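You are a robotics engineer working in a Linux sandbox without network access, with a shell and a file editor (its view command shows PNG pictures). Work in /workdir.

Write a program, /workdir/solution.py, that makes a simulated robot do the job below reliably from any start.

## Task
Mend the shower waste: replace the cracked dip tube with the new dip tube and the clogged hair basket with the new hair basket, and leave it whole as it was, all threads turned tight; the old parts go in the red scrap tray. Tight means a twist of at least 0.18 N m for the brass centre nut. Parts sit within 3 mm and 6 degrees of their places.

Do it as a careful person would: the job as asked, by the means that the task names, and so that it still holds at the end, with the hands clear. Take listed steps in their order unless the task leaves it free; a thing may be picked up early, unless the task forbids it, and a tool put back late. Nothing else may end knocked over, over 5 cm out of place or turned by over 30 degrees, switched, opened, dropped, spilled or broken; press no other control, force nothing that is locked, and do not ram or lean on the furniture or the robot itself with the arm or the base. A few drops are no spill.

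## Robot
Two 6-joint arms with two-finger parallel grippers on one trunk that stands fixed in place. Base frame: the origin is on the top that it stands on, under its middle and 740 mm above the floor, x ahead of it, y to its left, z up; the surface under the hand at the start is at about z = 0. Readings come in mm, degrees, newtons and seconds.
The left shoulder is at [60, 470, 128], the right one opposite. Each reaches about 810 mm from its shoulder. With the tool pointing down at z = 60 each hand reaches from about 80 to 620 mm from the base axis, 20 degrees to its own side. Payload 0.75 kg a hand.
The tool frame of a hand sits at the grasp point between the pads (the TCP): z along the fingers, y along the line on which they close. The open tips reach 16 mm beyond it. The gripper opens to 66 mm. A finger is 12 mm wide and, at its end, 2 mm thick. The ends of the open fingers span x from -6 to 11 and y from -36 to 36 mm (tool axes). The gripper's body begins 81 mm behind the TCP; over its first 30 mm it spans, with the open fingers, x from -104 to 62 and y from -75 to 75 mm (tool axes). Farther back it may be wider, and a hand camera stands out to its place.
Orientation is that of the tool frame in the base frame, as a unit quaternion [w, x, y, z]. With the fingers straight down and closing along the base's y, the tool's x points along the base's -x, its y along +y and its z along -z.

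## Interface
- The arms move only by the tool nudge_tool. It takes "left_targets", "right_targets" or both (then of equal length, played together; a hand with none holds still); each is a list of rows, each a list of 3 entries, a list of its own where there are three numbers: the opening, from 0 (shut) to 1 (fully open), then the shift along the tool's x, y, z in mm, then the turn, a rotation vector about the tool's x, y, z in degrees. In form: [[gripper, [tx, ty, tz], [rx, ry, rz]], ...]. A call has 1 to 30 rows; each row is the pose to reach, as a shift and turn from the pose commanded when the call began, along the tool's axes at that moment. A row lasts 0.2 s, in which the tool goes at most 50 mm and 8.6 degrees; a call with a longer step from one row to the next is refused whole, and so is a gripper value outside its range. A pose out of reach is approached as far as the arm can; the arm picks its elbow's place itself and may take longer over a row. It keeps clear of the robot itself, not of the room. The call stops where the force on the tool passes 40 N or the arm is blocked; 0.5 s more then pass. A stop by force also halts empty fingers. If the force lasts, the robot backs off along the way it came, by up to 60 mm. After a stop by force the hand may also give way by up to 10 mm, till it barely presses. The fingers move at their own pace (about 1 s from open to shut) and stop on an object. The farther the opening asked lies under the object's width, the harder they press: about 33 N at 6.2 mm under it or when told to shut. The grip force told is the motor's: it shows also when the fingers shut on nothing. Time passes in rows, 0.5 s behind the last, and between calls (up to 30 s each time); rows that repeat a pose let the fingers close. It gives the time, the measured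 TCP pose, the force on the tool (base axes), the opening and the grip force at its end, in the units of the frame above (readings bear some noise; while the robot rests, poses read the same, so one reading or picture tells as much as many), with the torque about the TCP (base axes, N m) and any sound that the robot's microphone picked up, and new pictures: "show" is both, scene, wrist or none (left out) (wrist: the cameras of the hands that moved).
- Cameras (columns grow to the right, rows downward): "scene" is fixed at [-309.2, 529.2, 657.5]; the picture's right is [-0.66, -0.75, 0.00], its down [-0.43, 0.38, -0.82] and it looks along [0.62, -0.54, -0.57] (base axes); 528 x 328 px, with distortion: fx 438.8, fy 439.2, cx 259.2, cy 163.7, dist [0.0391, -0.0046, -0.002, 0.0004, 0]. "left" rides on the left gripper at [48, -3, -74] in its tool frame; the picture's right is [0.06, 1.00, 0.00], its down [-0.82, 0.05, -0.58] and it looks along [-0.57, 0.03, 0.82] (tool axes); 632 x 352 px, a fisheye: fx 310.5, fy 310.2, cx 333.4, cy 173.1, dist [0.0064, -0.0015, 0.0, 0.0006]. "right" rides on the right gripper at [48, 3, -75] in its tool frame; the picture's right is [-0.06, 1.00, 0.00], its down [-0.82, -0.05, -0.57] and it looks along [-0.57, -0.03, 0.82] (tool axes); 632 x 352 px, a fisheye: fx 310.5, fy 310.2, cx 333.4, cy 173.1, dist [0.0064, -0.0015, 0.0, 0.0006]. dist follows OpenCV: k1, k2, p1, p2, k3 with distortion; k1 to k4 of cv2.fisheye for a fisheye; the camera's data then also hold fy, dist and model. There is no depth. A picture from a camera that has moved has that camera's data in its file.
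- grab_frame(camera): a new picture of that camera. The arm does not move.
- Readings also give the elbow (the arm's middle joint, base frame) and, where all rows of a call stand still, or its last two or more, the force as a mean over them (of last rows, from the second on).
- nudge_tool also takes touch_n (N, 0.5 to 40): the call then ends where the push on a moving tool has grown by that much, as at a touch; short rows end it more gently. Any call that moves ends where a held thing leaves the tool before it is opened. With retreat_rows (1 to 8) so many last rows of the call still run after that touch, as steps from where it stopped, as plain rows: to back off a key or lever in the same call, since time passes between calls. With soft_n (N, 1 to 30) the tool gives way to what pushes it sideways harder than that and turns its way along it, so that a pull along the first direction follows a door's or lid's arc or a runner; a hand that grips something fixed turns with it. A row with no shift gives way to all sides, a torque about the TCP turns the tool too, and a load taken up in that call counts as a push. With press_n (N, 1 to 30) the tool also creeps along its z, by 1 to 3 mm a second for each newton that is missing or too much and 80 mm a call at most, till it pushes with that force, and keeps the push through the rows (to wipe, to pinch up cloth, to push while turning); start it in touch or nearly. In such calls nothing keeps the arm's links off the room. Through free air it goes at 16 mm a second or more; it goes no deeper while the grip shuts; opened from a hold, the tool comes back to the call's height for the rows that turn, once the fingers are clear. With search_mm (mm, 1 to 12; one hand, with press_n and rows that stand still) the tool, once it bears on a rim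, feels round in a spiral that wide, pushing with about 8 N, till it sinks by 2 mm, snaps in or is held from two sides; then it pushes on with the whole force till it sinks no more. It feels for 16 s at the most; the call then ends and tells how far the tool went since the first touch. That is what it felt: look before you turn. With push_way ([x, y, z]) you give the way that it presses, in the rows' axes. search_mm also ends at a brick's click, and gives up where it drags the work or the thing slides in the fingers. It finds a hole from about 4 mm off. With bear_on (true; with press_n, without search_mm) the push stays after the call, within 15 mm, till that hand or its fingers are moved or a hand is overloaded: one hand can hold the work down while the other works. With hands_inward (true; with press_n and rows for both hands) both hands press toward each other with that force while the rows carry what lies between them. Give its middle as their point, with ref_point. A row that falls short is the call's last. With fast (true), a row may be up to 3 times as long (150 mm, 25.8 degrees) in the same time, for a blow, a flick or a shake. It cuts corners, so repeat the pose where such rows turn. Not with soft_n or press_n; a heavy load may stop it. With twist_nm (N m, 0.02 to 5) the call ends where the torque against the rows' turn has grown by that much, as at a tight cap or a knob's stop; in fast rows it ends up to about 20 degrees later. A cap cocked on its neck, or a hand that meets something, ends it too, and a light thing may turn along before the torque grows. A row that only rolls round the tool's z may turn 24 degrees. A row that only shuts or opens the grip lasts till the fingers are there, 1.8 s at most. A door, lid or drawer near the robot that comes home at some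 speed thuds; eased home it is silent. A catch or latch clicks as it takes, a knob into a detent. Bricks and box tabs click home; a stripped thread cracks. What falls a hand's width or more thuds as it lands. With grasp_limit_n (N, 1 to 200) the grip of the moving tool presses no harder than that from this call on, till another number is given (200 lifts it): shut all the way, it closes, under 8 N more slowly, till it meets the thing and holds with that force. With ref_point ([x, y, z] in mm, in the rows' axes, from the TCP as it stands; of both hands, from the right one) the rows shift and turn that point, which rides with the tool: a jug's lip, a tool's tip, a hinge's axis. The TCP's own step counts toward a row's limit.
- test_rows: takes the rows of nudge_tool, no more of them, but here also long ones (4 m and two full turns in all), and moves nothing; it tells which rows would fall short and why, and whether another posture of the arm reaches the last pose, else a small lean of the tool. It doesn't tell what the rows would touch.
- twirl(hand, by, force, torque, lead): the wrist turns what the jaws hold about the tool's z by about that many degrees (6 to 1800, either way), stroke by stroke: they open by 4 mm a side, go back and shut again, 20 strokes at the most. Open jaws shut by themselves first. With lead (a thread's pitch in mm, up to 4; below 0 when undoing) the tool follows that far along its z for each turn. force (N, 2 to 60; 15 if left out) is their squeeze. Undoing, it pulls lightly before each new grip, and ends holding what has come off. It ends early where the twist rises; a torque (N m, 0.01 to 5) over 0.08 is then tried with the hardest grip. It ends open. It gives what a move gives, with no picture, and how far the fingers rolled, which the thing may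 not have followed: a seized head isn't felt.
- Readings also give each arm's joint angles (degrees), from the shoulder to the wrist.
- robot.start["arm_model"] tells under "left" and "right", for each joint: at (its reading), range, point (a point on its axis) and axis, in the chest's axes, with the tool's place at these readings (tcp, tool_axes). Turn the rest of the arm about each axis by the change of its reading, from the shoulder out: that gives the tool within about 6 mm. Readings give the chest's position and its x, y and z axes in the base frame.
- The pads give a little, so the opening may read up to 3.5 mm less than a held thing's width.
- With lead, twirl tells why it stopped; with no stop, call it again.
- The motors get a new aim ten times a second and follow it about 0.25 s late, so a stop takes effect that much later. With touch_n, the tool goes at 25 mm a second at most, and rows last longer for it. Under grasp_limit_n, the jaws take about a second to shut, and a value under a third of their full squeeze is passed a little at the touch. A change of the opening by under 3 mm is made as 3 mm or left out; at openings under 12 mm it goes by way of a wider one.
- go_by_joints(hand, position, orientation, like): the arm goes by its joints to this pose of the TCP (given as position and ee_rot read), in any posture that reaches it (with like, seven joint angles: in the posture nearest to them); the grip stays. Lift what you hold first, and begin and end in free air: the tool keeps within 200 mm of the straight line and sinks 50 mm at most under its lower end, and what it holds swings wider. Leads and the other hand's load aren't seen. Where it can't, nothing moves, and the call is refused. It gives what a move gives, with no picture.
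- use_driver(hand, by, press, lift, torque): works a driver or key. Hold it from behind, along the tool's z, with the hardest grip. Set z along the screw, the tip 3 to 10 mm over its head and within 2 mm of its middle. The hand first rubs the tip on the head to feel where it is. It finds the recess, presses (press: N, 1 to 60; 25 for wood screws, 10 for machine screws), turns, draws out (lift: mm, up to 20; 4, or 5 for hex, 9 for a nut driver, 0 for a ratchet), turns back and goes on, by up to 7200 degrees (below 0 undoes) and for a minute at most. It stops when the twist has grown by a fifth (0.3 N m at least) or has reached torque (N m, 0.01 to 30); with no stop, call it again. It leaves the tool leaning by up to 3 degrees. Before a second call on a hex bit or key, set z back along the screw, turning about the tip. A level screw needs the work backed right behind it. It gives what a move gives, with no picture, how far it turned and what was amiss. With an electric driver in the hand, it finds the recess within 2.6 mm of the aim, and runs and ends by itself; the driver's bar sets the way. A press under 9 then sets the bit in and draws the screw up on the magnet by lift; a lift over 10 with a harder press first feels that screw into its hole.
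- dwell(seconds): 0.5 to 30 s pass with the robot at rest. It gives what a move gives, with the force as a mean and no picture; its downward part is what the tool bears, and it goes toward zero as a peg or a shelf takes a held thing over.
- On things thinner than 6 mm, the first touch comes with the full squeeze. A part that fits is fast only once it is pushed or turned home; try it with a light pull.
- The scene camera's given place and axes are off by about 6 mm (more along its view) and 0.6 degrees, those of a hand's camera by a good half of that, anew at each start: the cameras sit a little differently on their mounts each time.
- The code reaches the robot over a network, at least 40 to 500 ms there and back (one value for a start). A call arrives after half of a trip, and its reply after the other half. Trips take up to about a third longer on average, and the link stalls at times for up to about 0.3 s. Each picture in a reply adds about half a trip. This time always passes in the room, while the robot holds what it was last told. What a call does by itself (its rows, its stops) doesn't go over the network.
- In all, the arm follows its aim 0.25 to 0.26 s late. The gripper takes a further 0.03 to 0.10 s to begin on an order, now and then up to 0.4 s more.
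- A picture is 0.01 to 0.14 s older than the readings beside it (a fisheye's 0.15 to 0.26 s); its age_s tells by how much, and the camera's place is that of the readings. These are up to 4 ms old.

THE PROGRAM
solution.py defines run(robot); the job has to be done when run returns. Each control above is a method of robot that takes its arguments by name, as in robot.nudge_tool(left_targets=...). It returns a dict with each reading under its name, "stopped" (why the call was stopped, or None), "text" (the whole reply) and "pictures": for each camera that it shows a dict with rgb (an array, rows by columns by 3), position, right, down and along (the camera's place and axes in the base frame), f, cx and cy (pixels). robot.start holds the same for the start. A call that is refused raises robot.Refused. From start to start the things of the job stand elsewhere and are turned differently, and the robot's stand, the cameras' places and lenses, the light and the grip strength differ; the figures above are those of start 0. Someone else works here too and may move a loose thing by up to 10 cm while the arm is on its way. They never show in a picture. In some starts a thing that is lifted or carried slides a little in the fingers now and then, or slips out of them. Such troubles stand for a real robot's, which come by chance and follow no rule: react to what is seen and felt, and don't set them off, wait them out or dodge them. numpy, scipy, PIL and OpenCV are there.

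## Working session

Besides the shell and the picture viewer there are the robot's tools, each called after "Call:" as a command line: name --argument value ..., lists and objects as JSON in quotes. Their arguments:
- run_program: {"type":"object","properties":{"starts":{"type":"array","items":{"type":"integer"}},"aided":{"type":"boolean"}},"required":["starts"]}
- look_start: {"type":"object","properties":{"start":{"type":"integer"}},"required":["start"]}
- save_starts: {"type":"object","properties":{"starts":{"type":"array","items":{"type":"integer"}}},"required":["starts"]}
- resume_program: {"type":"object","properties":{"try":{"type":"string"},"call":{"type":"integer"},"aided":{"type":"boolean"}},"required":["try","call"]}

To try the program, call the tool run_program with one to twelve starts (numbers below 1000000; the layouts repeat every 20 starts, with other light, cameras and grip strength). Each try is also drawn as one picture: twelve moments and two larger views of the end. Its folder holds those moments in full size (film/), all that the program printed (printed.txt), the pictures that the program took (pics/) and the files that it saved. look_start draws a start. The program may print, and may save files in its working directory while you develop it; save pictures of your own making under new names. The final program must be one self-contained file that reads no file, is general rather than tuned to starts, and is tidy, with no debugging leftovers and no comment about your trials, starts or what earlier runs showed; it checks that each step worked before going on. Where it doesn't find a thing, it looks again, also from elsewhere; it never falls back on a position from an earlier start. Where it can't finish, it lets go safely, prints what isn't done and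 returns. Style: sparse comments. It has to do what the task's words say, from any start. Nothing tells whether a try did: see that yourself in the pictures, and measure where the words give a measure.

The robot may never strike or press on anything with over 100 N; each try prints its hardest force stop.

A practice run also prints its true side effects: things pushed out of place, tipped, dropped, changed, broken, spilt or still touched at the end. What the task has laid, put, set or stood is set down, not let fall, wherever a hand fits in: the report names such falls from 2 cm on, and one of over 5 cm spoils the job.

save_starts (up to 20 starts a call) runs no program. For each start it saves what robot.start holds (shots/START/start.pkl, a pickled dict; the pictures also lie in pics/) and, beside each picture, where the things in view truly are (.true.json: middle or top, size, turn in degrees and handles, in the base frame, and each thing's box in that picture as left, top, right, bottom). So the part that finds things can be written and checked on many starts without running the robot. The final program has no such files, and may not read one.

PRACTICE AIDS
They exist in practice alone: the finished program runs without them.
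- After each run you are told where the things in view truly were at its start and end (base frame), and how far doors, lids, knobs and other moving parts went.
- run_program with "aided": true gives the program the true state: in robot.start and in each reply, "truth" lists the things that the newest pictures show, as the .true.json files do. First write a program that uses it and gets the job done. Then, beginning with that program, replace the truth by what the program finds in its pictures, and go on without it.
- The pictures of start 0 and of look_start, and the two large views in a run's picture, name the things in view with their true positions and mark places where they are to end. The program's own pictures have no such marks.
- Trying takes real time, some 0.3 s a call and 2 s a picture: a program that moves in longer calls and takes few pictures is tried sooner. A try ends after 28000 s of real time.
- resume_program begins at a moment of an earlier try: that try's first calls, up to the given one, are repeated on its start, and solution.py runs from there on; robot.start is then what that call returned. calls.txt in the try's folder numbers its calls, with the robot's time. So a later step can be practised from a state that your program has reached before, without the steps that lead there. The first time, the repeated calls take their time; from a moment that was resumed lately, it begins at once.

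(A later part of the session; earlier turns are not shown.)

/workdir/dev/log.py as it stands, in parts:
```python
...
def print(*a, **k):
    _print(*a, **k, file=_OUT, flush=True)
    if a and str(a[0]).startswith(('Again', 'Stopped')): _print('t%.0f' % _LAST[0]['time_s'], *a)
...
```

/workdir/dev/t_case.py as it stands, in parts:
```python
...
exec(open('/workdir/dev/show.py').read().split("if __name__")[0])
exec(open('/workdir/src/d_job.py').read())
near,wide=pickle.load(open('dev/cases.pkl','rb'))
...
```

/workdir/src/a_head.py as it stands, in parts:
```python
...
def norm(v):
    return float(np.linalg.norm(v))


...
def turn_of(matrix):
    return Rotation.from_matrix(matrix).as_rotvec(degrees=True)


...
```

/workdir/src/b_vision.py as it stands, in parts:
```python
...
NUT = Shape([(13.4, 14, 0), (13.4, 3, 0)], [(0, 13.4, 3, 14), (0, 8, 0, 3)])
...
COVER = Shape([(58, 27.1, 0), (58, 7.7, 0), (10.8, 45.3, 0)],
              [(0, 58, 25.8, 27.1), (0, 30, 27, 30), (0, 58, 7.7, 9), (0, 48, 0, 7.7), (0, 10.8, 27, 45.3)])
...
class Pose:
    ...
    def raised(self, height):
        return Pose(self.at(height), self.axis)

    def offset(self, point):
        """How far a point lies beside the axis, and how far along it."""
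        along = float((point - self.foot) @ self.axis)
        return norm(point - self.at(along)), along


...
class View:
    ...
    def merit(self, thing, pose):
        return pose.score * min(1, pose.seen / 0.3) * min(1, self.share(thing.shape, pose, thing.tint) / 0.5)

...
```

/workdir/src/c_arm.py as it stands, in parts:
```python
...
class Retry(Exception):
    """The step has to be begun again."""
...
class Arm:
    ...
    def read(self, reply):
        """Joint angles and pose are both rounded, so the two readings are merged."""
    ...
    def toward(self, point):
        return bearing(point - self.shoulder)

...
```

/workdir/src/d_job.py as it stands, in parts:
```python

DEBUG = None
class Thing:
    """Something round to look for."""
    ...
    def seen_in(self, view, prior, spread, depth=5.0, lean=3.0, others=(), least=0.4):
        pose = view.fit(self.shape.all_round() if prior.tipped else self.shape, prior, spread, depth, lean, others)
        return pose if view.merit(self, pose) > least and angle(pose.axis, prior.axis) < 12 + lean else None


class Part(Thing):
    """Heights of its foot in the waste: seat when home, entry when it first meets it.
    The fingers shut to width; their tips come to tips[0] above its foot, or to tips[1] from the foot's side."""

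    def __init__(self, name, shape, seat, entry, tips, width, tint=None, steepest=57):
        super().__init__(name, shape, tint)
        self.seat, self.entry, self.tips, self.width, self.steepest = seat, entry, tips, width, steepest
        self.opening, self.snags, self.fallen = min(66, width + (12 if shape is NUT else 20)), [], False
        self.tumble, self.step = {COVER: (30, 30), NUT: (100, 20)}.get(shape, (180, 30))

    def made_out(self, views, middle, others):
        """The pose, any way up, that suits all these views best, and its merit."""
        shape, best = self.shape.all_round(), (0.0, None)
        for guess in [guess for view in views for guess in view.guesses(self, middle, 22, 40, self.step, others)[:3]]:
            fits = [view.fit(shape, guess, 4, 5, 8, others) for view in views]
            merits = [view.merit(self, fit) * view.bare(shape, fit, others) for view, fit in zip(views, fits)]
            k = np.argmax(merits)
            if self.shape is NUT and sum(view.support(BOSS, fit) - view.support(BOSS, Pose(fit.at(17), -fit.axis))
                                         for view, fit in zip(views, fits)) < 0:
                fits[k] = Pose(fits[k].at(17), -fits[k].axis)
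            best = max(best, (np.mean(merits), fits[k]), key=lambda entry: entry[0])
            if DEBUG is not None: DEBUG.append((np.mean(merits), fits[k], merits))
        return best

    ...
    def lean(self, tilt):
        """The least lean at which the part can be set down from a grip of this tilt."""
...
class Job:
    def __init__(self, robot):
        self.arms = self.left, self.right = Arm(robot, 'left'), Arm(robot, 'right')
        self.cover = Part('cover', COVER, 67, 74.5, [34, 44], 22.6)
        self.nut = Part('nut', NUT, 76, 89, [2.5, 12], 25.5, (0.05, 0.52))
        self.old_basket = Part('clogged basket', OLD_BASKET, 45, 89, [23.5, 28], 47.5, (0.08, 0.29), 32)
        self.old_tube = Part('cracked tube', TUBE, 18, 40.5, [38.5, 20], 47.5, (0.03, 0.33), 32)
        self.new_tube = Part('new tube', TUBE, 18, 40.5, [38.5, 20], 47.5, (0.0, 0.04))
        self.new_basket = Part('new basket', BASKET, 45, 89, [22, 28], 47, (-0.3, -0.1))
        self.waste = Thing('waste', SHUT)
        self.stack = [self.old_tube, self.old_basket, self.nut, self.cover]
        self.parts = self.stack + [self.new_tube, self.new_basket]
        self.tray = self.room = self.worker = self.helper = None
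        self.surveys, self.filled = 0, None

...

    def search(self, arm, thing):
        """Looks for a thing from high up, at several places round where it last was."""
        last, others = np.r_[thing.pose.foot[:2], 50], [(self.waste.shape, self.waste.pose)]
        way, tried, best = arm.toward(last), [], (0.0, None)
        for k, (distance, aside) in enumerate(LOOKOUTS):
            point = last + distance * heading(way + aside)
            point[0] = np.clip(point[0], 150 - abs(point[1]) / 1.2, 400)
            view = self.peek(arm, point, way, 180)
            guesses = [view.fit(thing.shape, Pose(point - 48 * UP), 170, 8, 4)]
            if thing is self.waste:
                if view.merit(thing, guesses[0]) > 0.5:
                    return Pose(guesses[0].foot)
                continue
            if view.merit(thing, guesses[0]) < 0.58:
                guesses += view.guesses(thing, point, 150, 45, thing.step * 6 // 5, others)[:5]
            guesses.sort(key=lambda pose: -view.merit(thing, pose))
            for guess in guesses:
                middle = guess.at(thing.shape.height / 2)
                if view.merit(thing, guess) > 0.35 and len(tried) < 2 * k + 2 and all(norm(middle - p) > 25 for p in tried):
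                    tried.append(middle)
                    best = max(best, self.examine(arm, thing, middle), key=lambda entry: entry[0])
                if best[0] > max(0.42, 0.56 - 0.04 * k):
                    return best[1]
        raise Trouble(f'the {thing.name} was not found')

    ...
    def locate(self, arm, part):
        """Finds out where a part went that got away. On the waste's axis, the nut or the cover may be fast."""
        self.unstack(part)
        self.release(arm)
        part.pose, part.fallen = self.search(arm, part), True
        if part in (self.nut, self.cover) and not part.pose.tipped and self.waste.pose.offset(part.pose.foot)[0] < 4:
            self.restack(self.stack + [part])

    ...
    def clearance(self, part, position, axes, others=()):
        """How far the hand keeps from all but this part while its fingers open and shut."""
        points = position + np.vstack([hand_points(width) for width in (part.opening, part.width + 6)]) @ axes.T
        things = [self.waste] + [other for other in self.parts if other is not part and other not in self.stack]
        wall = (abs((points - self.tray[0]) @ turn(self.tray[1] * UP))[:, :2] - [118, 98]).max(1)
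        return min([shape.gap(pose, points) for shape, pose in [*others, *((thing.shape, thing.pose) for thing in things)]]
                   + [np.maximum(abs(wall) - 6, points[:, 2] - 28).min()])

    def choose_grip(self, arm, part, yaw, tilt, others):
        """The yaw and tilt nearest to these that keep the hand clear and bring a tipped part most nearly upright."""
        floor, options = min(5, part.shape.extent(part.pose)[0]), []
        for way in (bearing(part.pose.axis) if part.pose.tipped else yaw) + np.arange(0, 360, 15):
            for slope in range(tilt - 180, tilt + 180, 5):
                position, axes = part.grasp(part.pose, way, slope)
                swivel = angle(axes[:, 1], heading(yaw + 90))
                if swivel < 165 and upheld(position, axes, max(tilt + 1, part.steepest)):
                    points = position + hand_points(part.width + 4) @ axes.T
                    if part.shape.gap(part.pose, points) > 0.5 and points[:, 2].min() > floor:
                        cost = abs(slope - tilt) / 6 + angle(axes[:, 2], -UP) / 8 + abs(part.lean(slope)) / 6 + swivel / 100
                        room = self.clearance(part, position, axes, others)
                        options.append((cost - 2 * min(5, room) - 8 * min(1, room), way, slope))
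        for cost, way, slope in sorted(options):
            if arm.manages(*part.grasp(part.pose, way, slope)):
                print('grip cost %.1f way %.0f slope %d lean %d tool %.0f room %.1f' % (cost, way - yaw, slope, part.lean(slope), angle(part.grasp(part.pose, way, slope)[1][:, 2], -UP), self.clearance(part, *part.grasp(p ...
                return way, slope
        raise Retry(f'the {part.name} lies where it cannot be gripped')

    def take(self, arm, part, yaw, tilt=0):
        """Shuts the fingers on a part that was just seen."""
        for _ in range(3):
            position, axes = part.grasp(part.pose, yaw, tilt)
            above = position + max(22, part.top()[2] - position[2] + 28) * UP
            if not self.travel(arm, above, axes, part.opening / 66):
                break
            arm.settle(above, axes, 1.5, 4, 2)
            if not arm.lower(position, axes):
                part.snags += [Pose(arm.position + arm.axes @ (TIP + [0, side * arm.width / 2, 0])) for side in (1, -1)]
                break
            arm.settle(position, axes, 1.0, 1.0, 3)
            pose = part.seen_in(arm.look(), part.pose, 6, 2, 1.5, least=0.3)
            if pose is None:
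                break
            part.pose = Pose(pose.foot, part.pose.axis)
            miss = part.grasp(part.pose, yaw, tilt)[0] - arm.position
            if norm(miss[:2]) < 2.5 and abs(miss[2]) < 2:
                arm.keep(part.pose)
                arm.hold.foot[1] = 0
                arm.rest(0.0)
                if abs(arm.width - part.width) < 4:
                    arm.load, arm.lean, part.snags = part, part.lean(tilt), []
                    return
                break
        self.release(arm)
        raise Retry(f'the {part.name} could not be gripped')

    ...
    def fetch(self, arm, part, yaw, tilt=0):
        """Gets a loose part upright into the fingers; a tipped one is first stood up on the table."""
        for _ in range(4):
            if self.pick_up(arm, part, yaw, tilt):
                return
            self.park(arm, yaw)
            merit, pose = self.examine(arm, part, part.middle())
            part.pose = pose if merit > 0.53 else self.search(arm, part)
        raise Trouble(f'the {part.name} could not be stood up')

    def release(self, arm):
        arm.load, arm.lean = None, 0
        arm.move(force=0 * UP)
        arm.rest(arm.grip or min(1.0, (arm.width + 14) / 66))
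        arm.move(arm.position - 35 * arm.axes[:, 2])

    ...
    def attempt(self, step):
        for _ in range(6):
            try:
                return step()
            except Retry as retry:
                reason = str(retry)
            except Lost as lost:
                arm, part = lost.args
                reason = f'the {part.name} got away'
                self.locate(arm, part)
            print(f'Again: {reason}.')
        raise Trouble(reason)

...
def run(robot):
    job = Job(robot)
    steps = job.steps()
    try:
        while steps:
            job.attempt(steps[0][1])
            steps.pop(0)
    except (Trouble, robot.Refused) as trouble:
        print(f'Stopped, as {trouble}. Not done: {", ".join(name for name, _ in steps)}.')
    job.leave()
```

```bash
cd /workdir; ls runs | tail -30; cat runs/042_start11/dev.txt | tail -70
```

```text
039_start29
039_start30
040_start19
040_start22
040_start26
040_start28
041_start0
041_start1
041_start10
041_start11
041_start14
041_start17
041_start2
041_start3
041_start4
041_start5
041_start7
041_start9
042_start0
042_start1
042_start10
042_start11
042_start14
042_start17
042_start2
042_start3
042_start4
042_start5
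042_start7
042_start9
     T new dip tube [68.0, 201.0, 33.0] yaw 53.0 tilt 52 [-27.0, 94.0]
140 t512 examine left new tube
examined 0.21 (array([183.2, 263.2,  94.7]), 94)
     T new dip tube [68.0, 201.0, 33.0] yaw 53.0 tilt 52 [-27.0, 94.0]
146 t559 examine left new tube
examined 0.18 (array([183.4, 207.8,  42.9]), 83)
     T new dip tube [68.0, 201.0, 33.0] yaw 53.0 tilt 52 [-27.0, 94.0]
160 t651 examine left new tube
examined 0.26 (array([220.4, 139.4,  23.5]), 32)
     T new dip tube [68.0, 201.0, 33.0] yaw 53.0 tilt 52 [-27.0, 94.0]
168 t733 examine left new tube
examined 0.19 (array([ 89.7, 186.3,  59.9]), 91)
     T new dip tube [68.0, 201.0, 33.0] yaw 53.0 tilt 52 [-27.0, 94.0]
182 t825 examine left new tube
examined 0.21 (array([201.7, 117.5,  68.4]), 60)
     T new dip tube [68.0, 201.0, 33.0] yaw 53.0 tilt 52 [-27.0, 94.0]
193 t881 examine left new tube
examined 0.33 (array([194.9, 231.8, 100.3]), 91)
     T new dip tube [68.0, 201.0, 33.0] yaw 53.0 tilt 52 [-27.0, 94.0]
202 t967 examine left new tube
examined 0.36 (array([ 69.4, 201.2,  32.4]), 52)
     T new dip tube [68.0, 201.0, 33.0] yaw 53.0 tilt 52 [-27.0, 94.0]
208 t1015 examine left new tube
  ! 212 1058.7 left left hand out of reach, approached as far as the arm can: row 12 (row 12: joint 1 at its end (1 is at the shoulder); short by 4.0 mm and 5.0 degrees)
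  ! 213 1060.0 left left hand out of reach, approached as far as the arm can: row 2 (row 2: joint 1 at its end (1 is at the shoulder); short by 4.0 mm and 3.0 degrees)
examined 0.32 (array([-32.6, 463.2, 108.7]), 84)
     T new dip tube [68.0, 201.0, 33.0] yaw 53.0 tilt 52 [-27.0, 94.0]
220 t1135 examine left new tube
  ! 221 1167.5 left left hand out of reach, approached as far as the arm can: row 7 (row 7: the arm would meet the robot's body; short by 9.0 mm and 3.0 degrees)
  ! 222 1168.7 left left hand out of reach, approached as far as the arm can: row 1 (row 1: the arm would meet the robot's body; short by 18.0 mm and 5.0 degrees)
  ! 223 1169.8 left left hand out of reach, approached as far as the arm can: row 1 (row 1: the arm would meet the robot's body; short by 19.0 mm and 5.0 degrees)
  ! 225 1173.3 left left hand out of reach, approached as far as the arm can: row 6 (row 6: the arm would meet the robot's body; short by 4.0 mm and 3.0 degrees)
  ! 226 1174.5 left left hand out of reach, approached as far as the arm can: row 1 (row 1: the arm would meet the robot's body; short by 8.0 mm and 6.0 degrees)
  ! 227 1175.6 left left hand out of reach, approached as far as the arm can: row 1 (row 1: the arm would meet the robot's body; short by 7.0 mm and 6.0 degrees)
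  ! 229 1178.1 left left hand out of reach, approached as far as the arm can: row 1 (row 1: the arm would meet the robot's body; short by 13.0 mm and 2.0 degrees)
  ! 230 1179.2 left left hand out of reach, approached as far as the arm can: row 1 (row 1: the arm would meet the robot's body; short by 20.0 mm and 1.0 degrees)
  ! 231 1180.4 left left hand out of reach, approached as far as the arm can: row 1 (row 1: the arm would meet the robot's body; short by 19.0 mm and 1.0 degrees)
examined 0.32 (array([  0.1, -13.9,  10.6]), 4)
     T new dip tube [68.0, 201.0, 33.0] yaw 53.0 tilt 52 [-27.0, 94.0]
Stopped new_tube the new tube was not found
232 t1182 leave 
233 t1200 pick_up left new basket
grip cost -17.4 way 45 slope 0 lean 0 tool 1 room 6.5
236 t1207 take left new basket
248 t1232 park left
spot [108. 116.   0.] 46.35431958966785 [  0.  40. -40. -80.]
  DROP here new basket [255.6 111.9 111.3]
252 t1238 locate left new basket
255 t1242 search left new basket
257 t1247 examine left new basket
examined 0.75 (array([307.4,  79.9,  19.1]), 1)
     T new hair basket [307.0, 80.0, 19.0] yaw 173.0 tilt 0 [4.0, 34.0]
Again: the new basket got away.
263 t1266 pick_up left new basket
grip cost -17.7 way 345 slope 0 lean 0 tool 1 room 9.2
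265 t1279 take left new basket
274 t1296 park left
spot [108. 116.   0.] 46.35431958966785 [  0.  40. -40. -80.]
  DROP over new basket [ 94.4 204.7 117.8]
279 t1311 locate left new basket
282 t1316 search left new basket
288 t1361 examine left new basket
examined 0.38 (array([310.8, 261. ,  24.9]), 77)
     T new hair basket [309.0, 258.0, 26.0] yaw -138.0 tilt 77 [-7.0, 59.0]
304 t1460 examine left new basket
examined 0.25 (array([311.9, 255.6,  32.5]), 62)
     T new hair basket [309.0, 258.0, 26.0] yaw -138.0 tilt 77 [-7.0, 59.0]
Stopped new_basket the new basket was not found
322 t1582 leave 
323 t1602 leave 
```

```bash
cd /workdir; cat runs/042_start11/dev.txt | head -60; echo ------; cat runs/042_start14/dev.txt | head -80; cat dev/nasty.py
```

```text
survey 0.59 [6, 6]
layout 11 ['new_tube', 'new_basket'] {'new basket': ['here', 'over'], 'new tube': ['over']}
39 t106 pick_up left new tube
grip cost -17.8 way 0 slope 0 lean 0 tool 2 room 47.0
42 t112 take left new tube
51 t129 park left
spot [ 68. 200.   0.] 96.78759765625 [  0.  40. -40.  80. -80.]
  ! 55 140.1 left heard: thud
  DROP over new tube [ 95.7 196.5 123.9]
56 t144 locate left new tube
59 t148 search left new tube
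61 t151 examine left new tube
examined 0.29 (array([ 97.2, 313.2,  50.6]), 19)
     T new dip tube [87.0, 295.0, 24.0] yaw 5.0 tilt 180 [0.0, 48.0]
67 t199 examine left new tube
examined 0.73 (array([ 89.7, 295.9,  24. ]), 180)
     T new dip tube [87.0, 295.0, 24.0] yaw 5.0 tilt 180 [0.0, 48.0]
Again: the new tube got away.
73 t247 pick_up left new tube
grip cost 23.7 way 182 slope -125 lean 80 tool 55 room 220.1
75 t280 take left new tube
  ! 78 290.6 left left hand out of reach, approached as far as the arm can: row 4 (row 4: the arm would meet the robot's body; short by 9.0 mm and 0.0 degrees)
  ! 79 291.7 left left hand out of reach, approached as far as the arm can: row 1 (row 1: the arm would meet the robot's body; short by 5.0 mm and 0.0 degrees)
  ! 80 292.8 left left hand out of reach, approached as far as the arm can: row 1 (row 1: the arm would meet the robot's body; short by 5.0 mm and 0.0 degrees)
  ! 81 293.9 left left hand out of reach, approached as far as the arm can: row 1 (row 1: the arm would meet the robot's body; short by 5.0 mm and 0.0 degrees)
  ! 82 295.1 left left hand out of reach, approached as far as the arm can: row 1 (row 1: the arm would meet the robot's body; short by 5.0 mm and 0.0 degrees)
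  ! 83 296.2 left left hand out of reach, approached as far as the arm can: row 1 (row 1: the arm would meet the robot's body; short by 5.0 mm and 0.0 degrees)
  ! 84 297.3 left left hand out of reach, approached as far as the arm can: row 1 (row 1: the arm would meet the robot's body; short by 5.0 mm and 0.0 degrees)
Again: the new tube could not be gripped.
87 t302 pick_up left new tube
grip cost 24.5 way 326 slope 140 lean -85 tool 40 room 9.3
91 t311 take left new tube
103 t335 park left
spot [ 68. 200.   0.] 96.78759765625 [ 40.  80. -80.]
111 t354 examine left new tube
examined 0.47 (array([ 69.4, 201.6,  32.7]), 52)
     T new dip tube [68.0, 201.0, 33.0] yaw 53.0 tilt 52 [-27.0, 94.0]
123 t385 search left new tube
126 t420 examine left new tube
examined 0.25 (array([202.1, 127.7,  24.5]), 143)
     T new dip tube [68.0, 201.0, 33.0] yaw 53.0 tilt 52 [-27.0, 94.0]
140 t512 examine left new tube
examined 0.21 (array([183.2, 263.2,  94.7]), 94)
     T new dip tube [68.0, 201.0, 33.0] yaw 53.0 tilt 52 [-27.0, 94.0]
146 t559 examine left new tube
examined 0.18 (array([183.4, 207.8,  42.9]), 83)
     T new dip tube [68.0, 201.0, 33.0] yaw 53.0 tilt 52 [-27.0, 94.0]
160 t651 examine left new tube
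examined 0.26 (array([220.4, 139.4,  23.5]), 32)
     T new dip tube [68.0, 201.0, 33.0] yaw 53.0 tilt 52 [-27.0, 94.0]
168 t733 examine left new tube
examined 0.19 (array([ 89.7, 186.3,  59.9]), 91)
     T new dip tube [68.0, 201.0, 33.0] yaw 53.0 tilt 52 [-27.0, 94.0]
182 t825 examine left new tube
examined 0.21 (array([201.7, 117.5,  68.4]), 60)
     T new dip tube [68.0, 201.0, 33.0] yaw 53.0 tilt 52 [-27.0, 94.0]
193 t881 examine left new tube
examined 0.33 (array([194.9, 231.8, 100.3]), 91)
     T new dip tube [68.0, 201.0, 33.0] yaw 53.0 tilt 52 [-27.0, 94.0]
202 t967 examine left new tube
------
survey 0.67 [5, 4]
layout 14 ['new_tube', 'new_basket'] {'new basket': ['tilt'], 'new tube': ['here', 'here']}
39 t92 pick_up left new tube
grip cost -18.0 way 0 slope 0 lean 0 tool 0 room 52.0
42 t98 take left new tube
51 t111 park left
spot [ 68. 200.   0.] 116.0 [  0.  40. -40.  80. -80.]
  DROP here new tube [342.7 223.8 110.6]
55 t117 locate left new tube
58 t120 search left new tube
60 t122 examine left new tube
examined 0.3 (array([548.7, 158.5,  45.7]), 62)
     T new dip tube [309.0, 197.0, 37.0] yaw -86.0 tilt 52 [-33.0, 107.0]
72 t176 examine left new tube
examined 0.31 (array([522.5, 131.5,  25.8]), 58)
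     T new dip tube [309.0, 197.0, 37.0] yaw -86.0 tilt 52 [-33.0, 107.0]
81 t257 examine left new tube
examined 0.33 (array([318.9, 204.2,  33.5]), 62)
     T new dip tube [309.0, 197.0, 37.0] yaw -86.0 tilt 52 [-33.0, 107.0]
92 t310 examine left new tube
examined 0.3 (array([324.9, 200.7,  26.8]), 61)
     T new dip tube [309.0, 197.0, 37.0] yaw -86.0 tilt 52 [-33.0, 107.0]
105 t459 examine left new tube
examined 0.16 (array([351.4, 384.1,  88.4]), 89)
     T new dip tube [309.0, 197.0, 37.0] yaw -86.0 tilt 52 [-33.0, 107.0]
111 t504 examine left new tube
examined 0.23 (array([213.3, 348.1,  90.4]), 89)
     T new dip tube [309.0, 197.0, 37.0] yaw -86.0 tilt 52 [-33.0, 107.0]
122 t556 examine left new tube
examined 0.25 (array([360.1, 230.4,  43.4]), 124)
     T new dip tube [309.0, 197.0, 37.0] yaw -86.0 tilt 52 [-33.0, 107.0]
129 t603 examine left new tube
examined 0.24 (array([361.6, 238.8,  15.3]), 177)
     T new dip tube [309.0, 197.0, 37.0] yaw -86.0 tilt 52 [-33.0, 107.0]
143 t692 examine left new tube
examined 0.65 (array([313.8, 198.3,  35.1]), 52)
     T new dip tube [309.0, 197.0, 37.0] yaw -86.0 tilt 52 [-33.0, 107.0]
Again: the new tube got away.
149 t738 pick_up left new tube
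grip cost -11.0 way -7 slope 0 lean 0 tool 52 room 10.9
152 t771 take left new tube
  ! 160 789.1 left stopped in row 12 (left hand): the force on the tool changed by as much as was asked; the commanded pose now lies on the row's line, as far along as the tool got
168 t800 park left
spot [ 68. 200.   0.] 116.0 [  0.  40. -40.  80. -80.]
  ! 171 805.5 left heard: thud
  DROP here new tube [326.5 175.4 112.6]
172 t807 locate left new tube
175 t810 search left new tube
177 t812 examine left new tube
examined 0.59 (array([340.4, 183.4,  35.3]), 40)
     T new dip tube [337.0, 183.0, 37.0] yaw -93.0 tilt 39 [-26.0, 100.0]
Again: the new tube got away.
188 t865 pick_up left new tube
grip cost -12.4 way 350 slope 15 lean 0 tool 24 room 7.8
190 t897 take left new tube
202 t916 park left
spot [ 68. 200.   0.] 116.0 [  0.  40. -40.  80. -80.]
     T new dip tube [63.0, 203.0, 24.0] yaw -75.0 tilt 0 [0.0, 48.0]
213 t935 pick_up left new basket
grip cost -17.9 way 0 slope 0 lean 0 tool 1 room 83.0
217 t942 take left new basket
225 t955 park left
spot [136. 136.   0.] 46.17288342621296 [  0.  40. -40.  80. -80.]
  DROP tilt new basket [ 95.8 201.8  62.1]
230 t968 locate left new basket
233 t971 search left new basket
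235 t974 examine left new basket
examined 0.62 (array([135.1, 241.7,  22.1]), 77)
     T new hair basket [131.0, 242.0, 23.0] yaw -174.0 tilt 77 [-14.0, 59.0]
Again: the new basket got away.
246 t1014 pick_up left new basket
grip cost -5.2 way 354 slope -45 lean 5 tool 34 room 11.4
248 t1036 take left new basket
258 t1054 park left
spot [136. 136.   0.] 46.17288342621296 [  0.  40. -40.  80.]
267 t1070 examine left new basket
examined 0.77 (array([136.3, 135.8,  15.8]), 0)
     T new hair basket [132.0, 136.0, 15.0] yaw -138.0 tilt 0 [0.0, 30.0]
279 t1097 pick_up left new basket
grip cost -17.9 way 0 slope 0 lean 0 tool 1 room 19.0

# deliberate awkward drops
import random as _rnd
_W = np.array([[285.0, -32.0], [204.0, -27.0], [354.0, -116.0], [335.0, 52.0], [349.0, -59.0], [158.0, -14.0], [328.0, 40.0], [275.0, -14.0], [295.0, -52.0], [304.0, -12.0], [222.0, -59.0], [252.0, -57.0], [201.0, 6.0], [348.0, 12.0], [365.0, 11.0], [294.0, 8.0], [354.0, 11.0], [263.0, -2.0], [249.0, 43.0], [268.0, 22.0]])
_PLAN = {}
_TODO = {}
_FIRST = [0]
_travel = Job.travel
def _nasty(self, arm, position, axes, grip=None):
    part = arm.load
    if not (part and part not in self.stack and _TODO.get(part.name) and not arm.lean):
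        return _travel(self, arm, position, axes, grip)
    kind, rng, w = _TODO[part.name].pop(0), _TODO['rng'], self.waste.pose
    yaw, lean = bearing(-arm.axes[:, 0]), 0
    if kind == 'gap': spot = w.at(105) + 37 * heading(rng.uniform(0, 360))
    if kind == 'flange': spot = w.at(108) + rng.uniform(25, 70) * heading(bearing(-w.foot * [0, 1, 0] + [-100, 250 * arm.side, 0]) + rng.uniform(-50, 50))
    if kind == 'rim': spot = self.tray[0] + turn(self.tray[1] * UP) @ [rng.uniform(-90, 0), 98 + rng.uniform(-12, 12), 110]
    if kind == 'here': spot = np.r_[arm.held().foot[:2], 110] + rng.uniform(22, 35) * heading(rng.uniform(90, 270))
    if kind in ('tilt', 'over'):
        spot = np.array([95, 215 * arm.side, 0]) if part is not self.nut else np.array([175, 150 * arm.side, 0])
        if part in (self.old_basket, self.old_tube): spot = self.tray[0] * [1, 1, 0]
        spot = spot + (45 if kind == 'tilt' else 100) * UP; yaw, lean = arm.toward(spot), 55
    _travel(self, arm, *arm.placing(np.r_[spot[:2], 120], yaw))
    arm.lean = lean
    arm.move(*arm.placing(spot, yaw))
    arm.load, arm.lean, part.pose = None, 0, arm.held()
    arm.rest(min(1, (part.width + 14) / 66))
    print('  DROP', kind, part.name, part.pose.foot)
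    arm.move(arm.position + 40 * UP, down(yaw))
    raise Lost(arm, part)
Job.travel = _nasty
def run(robot):
    job = Job(robot)
    steps = job.steps()
    job.attempt(steps[0][1])
    layout = int(np.linalg.norm(_W - job.waste.pose.foot[:2] - [8, 0], axis=1).argmin())
    body = [t['centre'][:2] for t in robot.start['truth'] if t['name'] == 'shower waste body' and 'centre' in t]
    if body: layout = int(np.linalg.norm(_W - body[0], axis=1).argmin())
    order, todo = _PLAN[layout]
    _TODO.update(todo, rng=_rnd.Random(layout))
    print('layout', layout, order, todo)
    def stand(part):
        arm = job.use(job.left); yaw = arm.toward(part.pose.foot)
        job.fetch(arm, part, yaw); job.park(arm, yaw); job.peek(arm, part.top(), yaw); tr(arm, TRUE[part.name])
    for k in order:
        try:
            job.attempt(steps[k][1] if isinstance(k, int) else lambda: stand(getattr(job, k)))
        except (Trouble, robot.Refused) as e:
            print('Stopped', k, e)
            if isinstance(k, int): break
            job.leave()
    job.leave()
```

```bash
cd /workdir; cat dev/show.py; cat dev/ls.py; python3 dev/ls.py runs/042_start11 300 1000 "new dip" | head -60
```

```text
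# usage: show.py rundir cols scale [indices|a:b] [-c]
exec(open('/workdir/dev/vis.py').read())
def entries(run): return pickle.load(open(run+'/log.pkl','rb'))
def view_of(e):
    v=View(e['picture'],e['eye'],e['axes']); v.free=np.unpackbits(e['free'])[:v.free.size].reshape(v.free.shape); return v
def drawn(e,sc=1,crop=False,fits=True):
    v=view_of(e); items=[]
    for f in e['fits'][-4:] if fits else []:
        v.eye,v.axes=f[7:9]; items.append((Shape(f[0],f[1]),Pose(f[2],f[3])))
    return overlay(v,items,sc=sc,crop=crop,mask=False)
if __name__=='__main__':
    L=entries(sys.argv[1]); a=[x for x in sys.argv[4:] if x[0]!='-' or x[1].isdigit()]; idx=[]
    for x in a: idx+= list(range(len(L)))[slice(*[int(y) if y else None for y in x.split(':')])] if ':' in x else [int(x)%len(L)]
    idx=idx or range(len(L))
    mont([drawn(L[i],float(sys.argv[3]),'-c' in sys.argv,'-n' not in sys.argv) for i in idx],int(sys.argv[2]),'/tmp/m.png',1,['%d %s t%.0f %s'%(i,L[i]['hand'][0],L[i]['t'],' '.join('%.2f/%.1f'%(f[4],f[5]) for f in L[i]['fits'][-4:])) for i in idx])
# usage: ls.py run t0 t1 [names...] : looks and moves in a time window
import sys,pickle,numpy as np
np.set_printoptions(precision=1,suppress=True,linewidth=200)
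r=sys.argv[1]; t0,t1=map(float,sys.argv[2:4]); names=sys.argv[4:]
L=pickle.load(open(r+'/log.pkl','rb')); M=pickle.load(open(r+'/moves.pkl','rb')); out=[]
for i,e in enumerate(L):
    if t0<=e['t']<=t1:
        s='look %d %s w%.1f '%(i,e['hand'][0],e['width'])+' | '.join('%s tilt%.1f %.2f/%.2f'%(f[2],np.degrees(np.arccos(f[3][2])),f[4],f[5]) for f in e['fits'][-3:])
        for t in e['truth'] or []:
            if 'centre' in t and any(n in t['name'] for n in names): s+='\n        T %s %s tilt %s z%s'%(t['name'],t['centre'],t['tilt'],t['foot_top_z'])
        out.append((e['t'],s))
for m in M:
    if t0<=m[1]<=t1: out.append((m[1],'  move %s %s'%(m[0][0],m[5])))
for t,s in sorted(out): print('%.0f'%t,s)
302   move l [ 54.2 305.8 108.3]
303   move l [ 53.7 305.7 140. ]
308   move l [ 87.5 310.4 141.8]
310   move l [ 86.4 310.4  93.8]
311 look 28 l w66.0 [ 89.4 295.8  48.2] tilt179.9 0.68/1.00 | [ 91.6 293.4   0.1] tilt0.0 0.17/1.00
        T new dip tube [87.0, 295.0, 24.0] tilt 180 z[0.0, 48.0]
314   move l [ 86.4 311.2 140.4]
318   move l [ 90.4 285.8 139. ]
320   move l [ 90.4 286.6  77.2]
321   move l [ 90.5 286.9  76.9]
324   move l [ 90.2 286.   42.8]
325   move l [ 90.2 288.1  42.2]
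327   move l [ 90.8 284.7  43. ]
328   move l [ 90.2 287.6  42.6]
330 look 29 l w66.0 [ 89.3 295.8  47.8] tilt179.8 0.56/0.94
        T new dip tube [87.0, 295.0, 24.0] tilt 180 z[0.0, 48.0]
334   move l [ 89.9 288.   61. ]
335   move l [ 89.8 288.1  89.3]
337   move l [ 89.6 288.9 115.5]
343   move l [ 53.1 213.7 115.1]
344 look 30 l w45.8 [ 51.2 216.1 107. ] tilt86.9 0.42/0.79
        T new dip tube [69.0, 202.0, 107.0] tilt 86 z[55.0, 159.0]
348   move l [ 50.7 212.6  61.6]
350   move l [ 50.1 215.6  52.8]
351   move l [ 50.  215.6  52.8]
354   move l [ 27.2 234.3  72.1]
356   move l [ 26.8 234.4 141.3]
363   move l [ 88.  218.  140.7]
364   move l [ 88.  218.1 128.2]
366 look 31 l w66.0 [ 56.3 215.8  18.6] tilt57.2 0.26/1.00 | [ 60.5 206.1   2.4] tilt31.2 0.21/1.00 | [ 67.6 223.   10.8] tilt60.9 0.23/0.88
        T new dip tube [68.0, 201.0, 33.0] tilt 52 z[-27.0, 94.0]
367   move l [ 88.6 219.1 139.4]
374   move l [ 43.8 216.5 140.3]
375   move l [ 44.7 218.7 125.9]
376 look 32 l w66.0 [ 56.6 214.8  12.4] tilt59.2 0.30/1.00 | [ 59.5 204.6   2. ] tilt32.0 0.21/0.99 | [ 70.8 219.4   5.2] tilt56.1 0.28/0.93
        T new dip tube [68.0, 201.0, 33.0] tilt 52 z[-27.0, 94.0]
378   move l [ 44.8 218.8 139.2]
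382   move l [ 66.7 229.9 141.1]
384   move l [ 66.1 229.  127. ]
385 look 33 l w66.0 [ 57.5 211.6  16.1] tilt60.6 0.31/1.00 | [ 59.4 202.5   0.8] tilt29.5 0.22/1.00 | [ 67.  219.5   7.8] tilt58.3 0.22/1.00
        T new dip tube [68.0, 201.0, 33.0] tilt 52 z[-27.0, 94.0]
416   move l [ 66.3 228.1 139.3]
419   move l [ 50.8 277.3 230.2]
420 look 34 l w66.0 [191.1 136.4   3.8] tilt0.3 0.27/0.23
        T new dip tube [68.0, 201.0, 33.0] tilt 52 z[-27.0, 94.0]
453   move l [190.4 169.2 139.2]
455   move l [190.7 169.7 125.8]
456 look 35 l w66.0 [202.2 106.9  35.6] tilt154.2 0.24/0.94 | [203.4 129.3   7.9] tilt30.0 0.12/0.96 | [207.4 111.8  22.9] tilt63.1 0.16/0.94
        T new dip tube [68.0, 201.0, 33.0] tilt 52 z[-27.0, 94.0]
458   move l [190.2 169.6 138.4]
464   move l [147.8 155.3 142.3]
466   move l [148.4 154.2 126.6]
467 look 36 l w66.0 [201.  103.1  44.3] tilt150.5 0.22/1.00 | [193.7 125.7  12.5] tilt30.8 0.18/1.00 | [199.3 106.7  23.5] tilt60.2 0.20/1.00
        T new dip tube [68.0, 201.0, 33.0] tilt 52 z[-27.0, 94.0]
468   move l [149.  154.5 140.1]
472   move l [165.1 172.6 140. ]
474   move l [166.  173.3 126.5]
475 look 37 l w66.0 [200.9 108.9  41.2] tilt156.2 0.26/1.00 | [198.9 133.6  11.1] tilt27.6 0.26/0.96 | [201.6 109.7  22.1] tilt60.8 0.22/0.98
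        T new dip tube [68.0, 201.0, 33.0] tilt 52 z[-27.0, 94.0]
507   move l [167.4 173.5 139.1]
```

```bash
cd /workdir; python3 dev/show.py runs/042_start11 2 1 30 31 32 33 34 -n && cp /tmp/m.png /tmp/m1.png; python3 dev/ls.py runs/042_start11 1300 1600 "new hair" | grep -v move | head -40
```

```text
1318 look 80 l w65.5 [213.8 141.2   4. ] tilt0.9 0.27/0.79
        T new hair basket [309.0, 258.0, 26.0] tilt 77 z[-7.0, 59.0]
1340 look 81 l w65.5 [211.4 147.2   3.4] tilt2.1 0.28/1.00
        T new hair basket [309.0, 258.0, 26.0] tilt 77 z[-7.0, 59.0]
1361 look 82 l w65.5 [221.9 144.9   0.6] tilt0.5 0.28/1.00
        T new hair basket [309.0, 258.0, 26.0] tilt 77 z[-7.0, 59.0]
1385 look 83 l w65.5 [307.8 252.   24.7] tilt100.5 0.23/1.00 | [296.6 264.5  21.6] tilt77.0 0.50/1.00 | [303.6 269.3  38. ] tilt118.2 0.22/1.00
        T new hair basket [309.0, 258.0, 26.0] tilt 77 z[-7.0, 59.0]
1397 look 84 l w65.5 [311.9 245.7  21. ] tilt95.6 0.21/1.00 | [295.9 260.6  27.3] tilt65.8 0.35/1.00 | [300.  262.8  37.4] tilt118.8 0.20/1.00
        T new hair basket [309.0, 258.0, 26.0] tilt 77 z[-7.0, 59.0]
1406 look 85 l w65.5 [313.7 249.5  24.6] tilt96.4 0.36/1.00 | [300.9 264.5  21.6] tilt63.8 0.29/1.00 | [302.1 263.4  34.7] tilt114.7 0.27/1.00
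        T new hair basket [309.0, 258.0, 26.0] tilt 77 z[-7.0, 59.0]
1437 look 86 l w65.5 [ 71.5 190.7   2.7] tilt0.3 0.20/1.00
        T new hair basket [309.0, 258.0, 26.0] tilt 77 z[-7.0, 59.0]
1460 look 87 l w65.5 [303.2 276.2   4.8] tilt0.8 0.28/1.00
        T new hair basket [309.0, 258.0, 26.0] tilt 77 z[-7.0, 59.0]
1483 look 88 l w65.5 [289.7 257.3  37.2] tilt97.6 0.20/0.88 | [316.1 247.7  19.3] tilt155.0 0.13/1.00 | [321.  248.8  23.4] tilt146.7 0.17/1.00
        T new hair basket [309.0, 258.0, 26.0] tilt 77 z[-7.0, 59.0]
1495 look 89 l w65.5 [295.9 247.5  29.2] tilt93.9 0.16/0.91 | [313.1 252.7  20.5] tilt154.1 0.16/1.00 | [325.2 250.5  21.6] tilt138.8 0.16/1.00
        T new hair basket [309.0, 258.0, 26.0] tilt 77 z[-7.0, 59.0]
1505 look 90 l w65.5 [295.1 250.5  31.3] tilt91.5 0.33/0.95 | [316.9 248.7  19. ] tilt150.4 0.22/1.00 | [323.1 247.6  27.3] tilt145.5 0.22/1.00
        T new hair basket [309.0, 258.0, 26.0] tilt 77 z[-7.0, 59.0]
1537 look 91 l w65.5 [ 75.2 177.8   4.8] tilt0.3 0.21/1.00
        T new hair basket [309.0, 258.0, 26.0] tilt 77 z[-7.0, 59.0]
1560 look 92 l w65.5 [336.6 143.8   4.6] tilt0.3 0.41/1.00
        T new hair basket [309.0, 258.0, 26.0] tilt 77 z[-7.0, 59.0]
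1582 look 93 l w65.5 [212.6 136.2   0.8] tilt0.4 0.27/1.00
        T new hair basket [309.0, 258.0, 26.0] tilt 77 z[-7.0, 59.0]
```

View /tmp/m1.png

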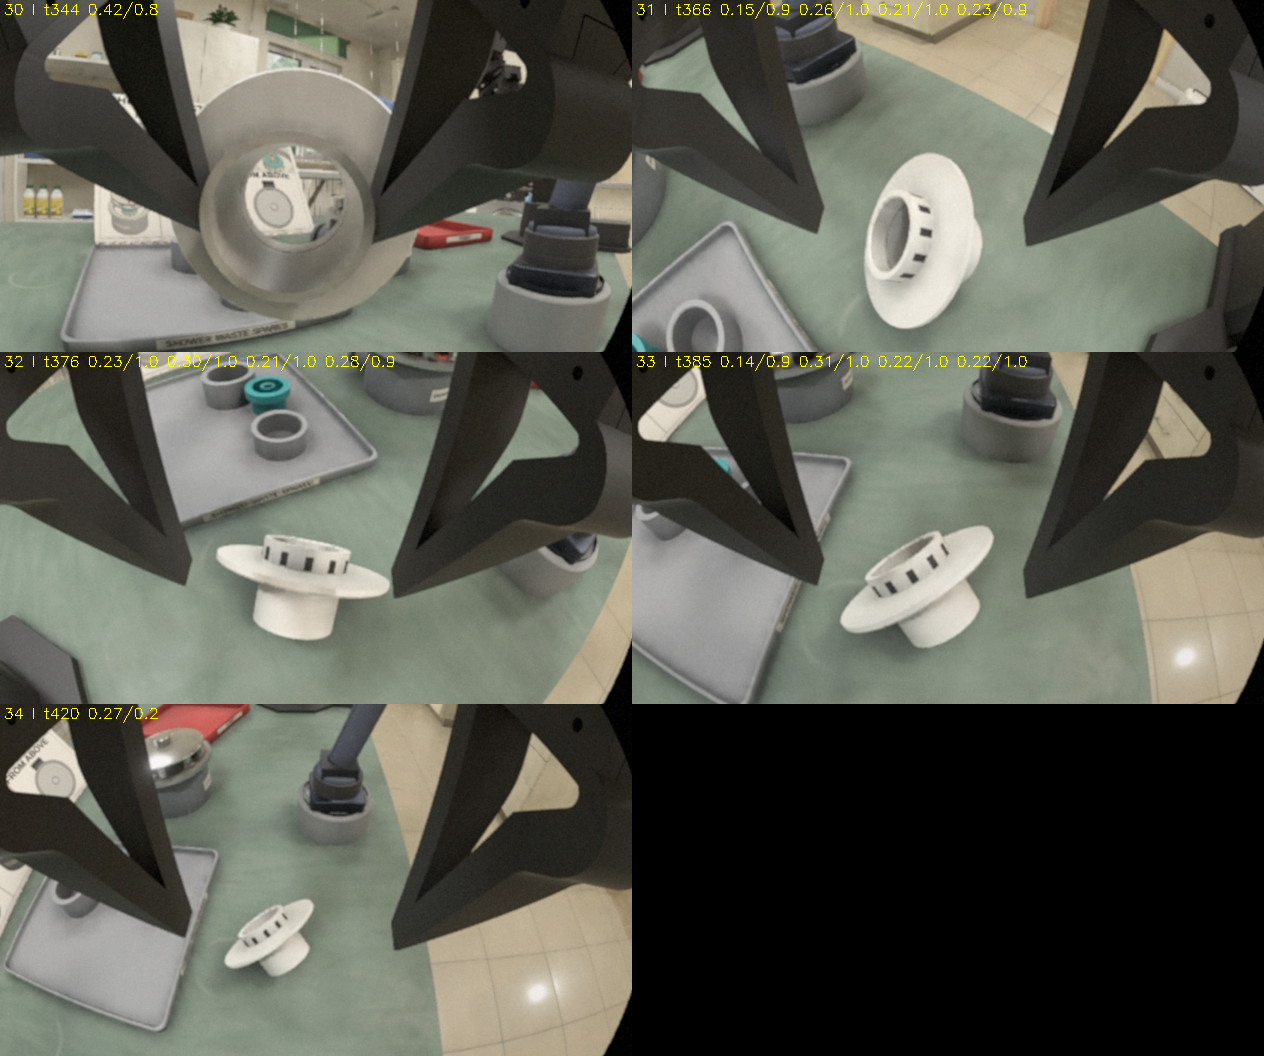

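```bash
cd /workdir; cp -r src old/src_042; python3 - <<'E'
import re
p='src/d_job.py'; s=open(p).read()
def rep(a,b,n=1):
    global s
    assert s.count(a)==n,(a,s.count(a))
    s=s.replace(a,b)
rep('DEBUG = None\nclass Thing:','DEBUG = None #D\nclass Thing:')
rep('''    """Heights of its foot in the waste: seat when home, entry when it first meets it.
    The fingers shut to width; their tips come to tips[0] above its foot, or to tips[1] from the foot's side."""

    def __init__(self, name, shape, seat, entry, tips, width, tint=None, steepest=57):
        super().__init__(name, shape, tint)
        self.seat, self.entry, self.tips, self.width, self.steepest = seat, entry, tips, width, steepest
        self.opening, self.snags, self.fallen = min(66, width + (12 if shape is NUT else 20)), [], False
        self.tumble, self.step = {COVER: (30, 30), NUT: (100, 20)}.get(shape, (180, 30))
''','''    """A part of the waste.

    seat, entry: the height of its foot in the waste when it is home, and when it first meets the waste
    tips: how far above its foot the fingertips come, gripping from its top's side and from its foot's side
    width, opening: of the fingers on it and on their way to it; steepest: the most that they may tilt
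    tumble, step: up to what tilt it is looked for, and in what steps
    """

    def __init__(self, name, shape, seat, entry, tips, width, tint=None, opening=66, steepest=57, tumble=180, step=30):
        super().__init__(name, shape, tint)
        self.seat, self.entry, self.tips, self.width, self.opening = seat, entry, tips, width, opening
        self.steepest, self.tumble, self.step = steepest, tumble, step
        self.snags, self.misses, self.fallen = [], [], False
''')
rep("[34, 44], 22.6)","[34, 44], 22.6, opening=42.6, tumble=30)")
rep("25.5, (0.05, 0.52))","25.5, (0.05, 0.52), opening=37.5, tumble=100, step=20)")
rep("(0.08, 0.29), 32)","(0.08, 0.29), steepest=32)")
rep("(0.03, 0.33), 32)","(0.03, 0.33), steepest=32)")
rep('''    def search(self, arm, thing):
        """Looks for a thing from high up, at several places round where it last was."""
        last, others = np.r_[thing.pose.foot[:2], 50], [(self.waste.shape, self.waste.pose)]
        way, tried, best = arm.toward(last), [], (0.0, None)
''','''    def search(self, arm, thing, best=(0.0, None)):
        """Looks for a thing from high up, at several places round where it last was."""
        last, others = np.r_[thing.pose.foot[:2], 50], [(self.waste.shape, self.waste.pose)]
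        way, tried = arm.toward(last), []
''')
rep('''            if view.merit(thing, guesses[0]) < 0.58:
                guesses +=''','''            if thing is self.cover and self.nut.seen_in(view, self.waste.pose.raised(self.nut.seat), 10):
                guesses = [guess for guess in guesses if self.waste.pose.offset(guess.foot)[0] > 20]
            if not guesses or view.merit(thing, guesses[0]) < 0.58:
                guesses +=''')
rep("part.pose = pose if merit > 0.53 else self.search(arm, part)","part.pose = pose if merit > 0.53 else self.search(arm, part, (merit, pose))")
rep('''                        room = self.clearance(part, position, axes, others)
''','''                        cost += 10 * sum(norm(turn_of(axes @ missed.T)) < 40 for missed in part.misses)
                        room = self.clearance(part, position, axes, others)
''')
rep("arm.load, arm.lean, part.snags = part, part.lean(tilt), []","arm.load, arm.lean, part.snags, part.misses = part, part.lean(tilt), [], []")
rep('''        self.release(arm)
        raise Retry(f'the {part.name} could not be gripped')''','''        part.misses.append(axes)
        self.release(arm)
        raise Retry(f'the {part.name} could not be gripped')''')
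out=[]
for l in s.split('\n'):
    t=l.strip()
    if (t.startswith('print(') and not t.startswith(("print(f'Again","print(f'Stopped"))) or t.startswith('if DEBUG'):
        l+=' #D'
    out.append(l)
open(p,'w').write('\n'.join(out))
E
grep -n "#D" src/d_job.py | wc -l; sed -n '/def search/,/was not found/p' src/d_job.py; grep -n "camera_mount" -r src dev/*.py
```

```text
19
    def search(self, arm, thing, best=(0.0, None)):
        """Looks for a thing from high up, at several places round where it last was."""
        last, others = np.r_[thing.pose.foot[:2], 50], [(self.waste.shape, self.waste.pose)]
        way, tried = arm.toward(last), []
        for k, (distance, aside) in enumerate(LOOKOUTS):
            point = last + distance * heading(way + aside)
            point[0] = np.clip(point[0], 150 - abs(point[1]) / 1.2, 400)
            view = self.peek(arm, point, way, 180)
            guesses = [view.fit(thing.shape, Pose(point - 48 * UP), 170, 8, 4)]
            if thing is self.waste:
                if view.merit(thing, guesses[0]) > 0.5:
                    return Pose(guesses[0].foot)
                continue
            if thing is self.cover and self.nut.seen_in(view, self.waste.pose.raised(self.nut.seat), 10):
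                guesses = [guess for guess in guesses if self.waste.pose.offset(guess.foot)[0] > 20]
            if not guesses or view.merit(thing, guesses[0]) < 0.58:
                guesses += view.guesses(thing, point, 150, 45, thing.step * 6 // 5, others)[:5]
            guesses.sort(key=lambda pose: -view.merit(thing, pose))
            for guess in guesses:
                middle = guess.at(thing.shape.height / 2)
                if view.merit(thing, guess) > 0.35 and len(tried) < 2 * k + 2 and all(norm(middle - p) > 25 for p in tried):
                    tried.append(middle)
                    best = max(best, self.examine(arm, thing, middle), key=lambda entry: entry[0])
                if best[0] > max(0.42, 0.56 - 0.04 * k):
                    return best[1]
        raise Trouble(f'the {thing.name} was not found')
src/b_vision.py:341:def camera_mount(picture, position, axes, width):
src/c_arm.py:52:        self.eye, self.gaze, _ = camera_mount(robot.start['pictures'][name], self.position, self.axes, self.width)
dev/log.py:48:    global camera_mount
dev/log.py:49:    camera_mount = lambda *a: (None, None, 1)
```

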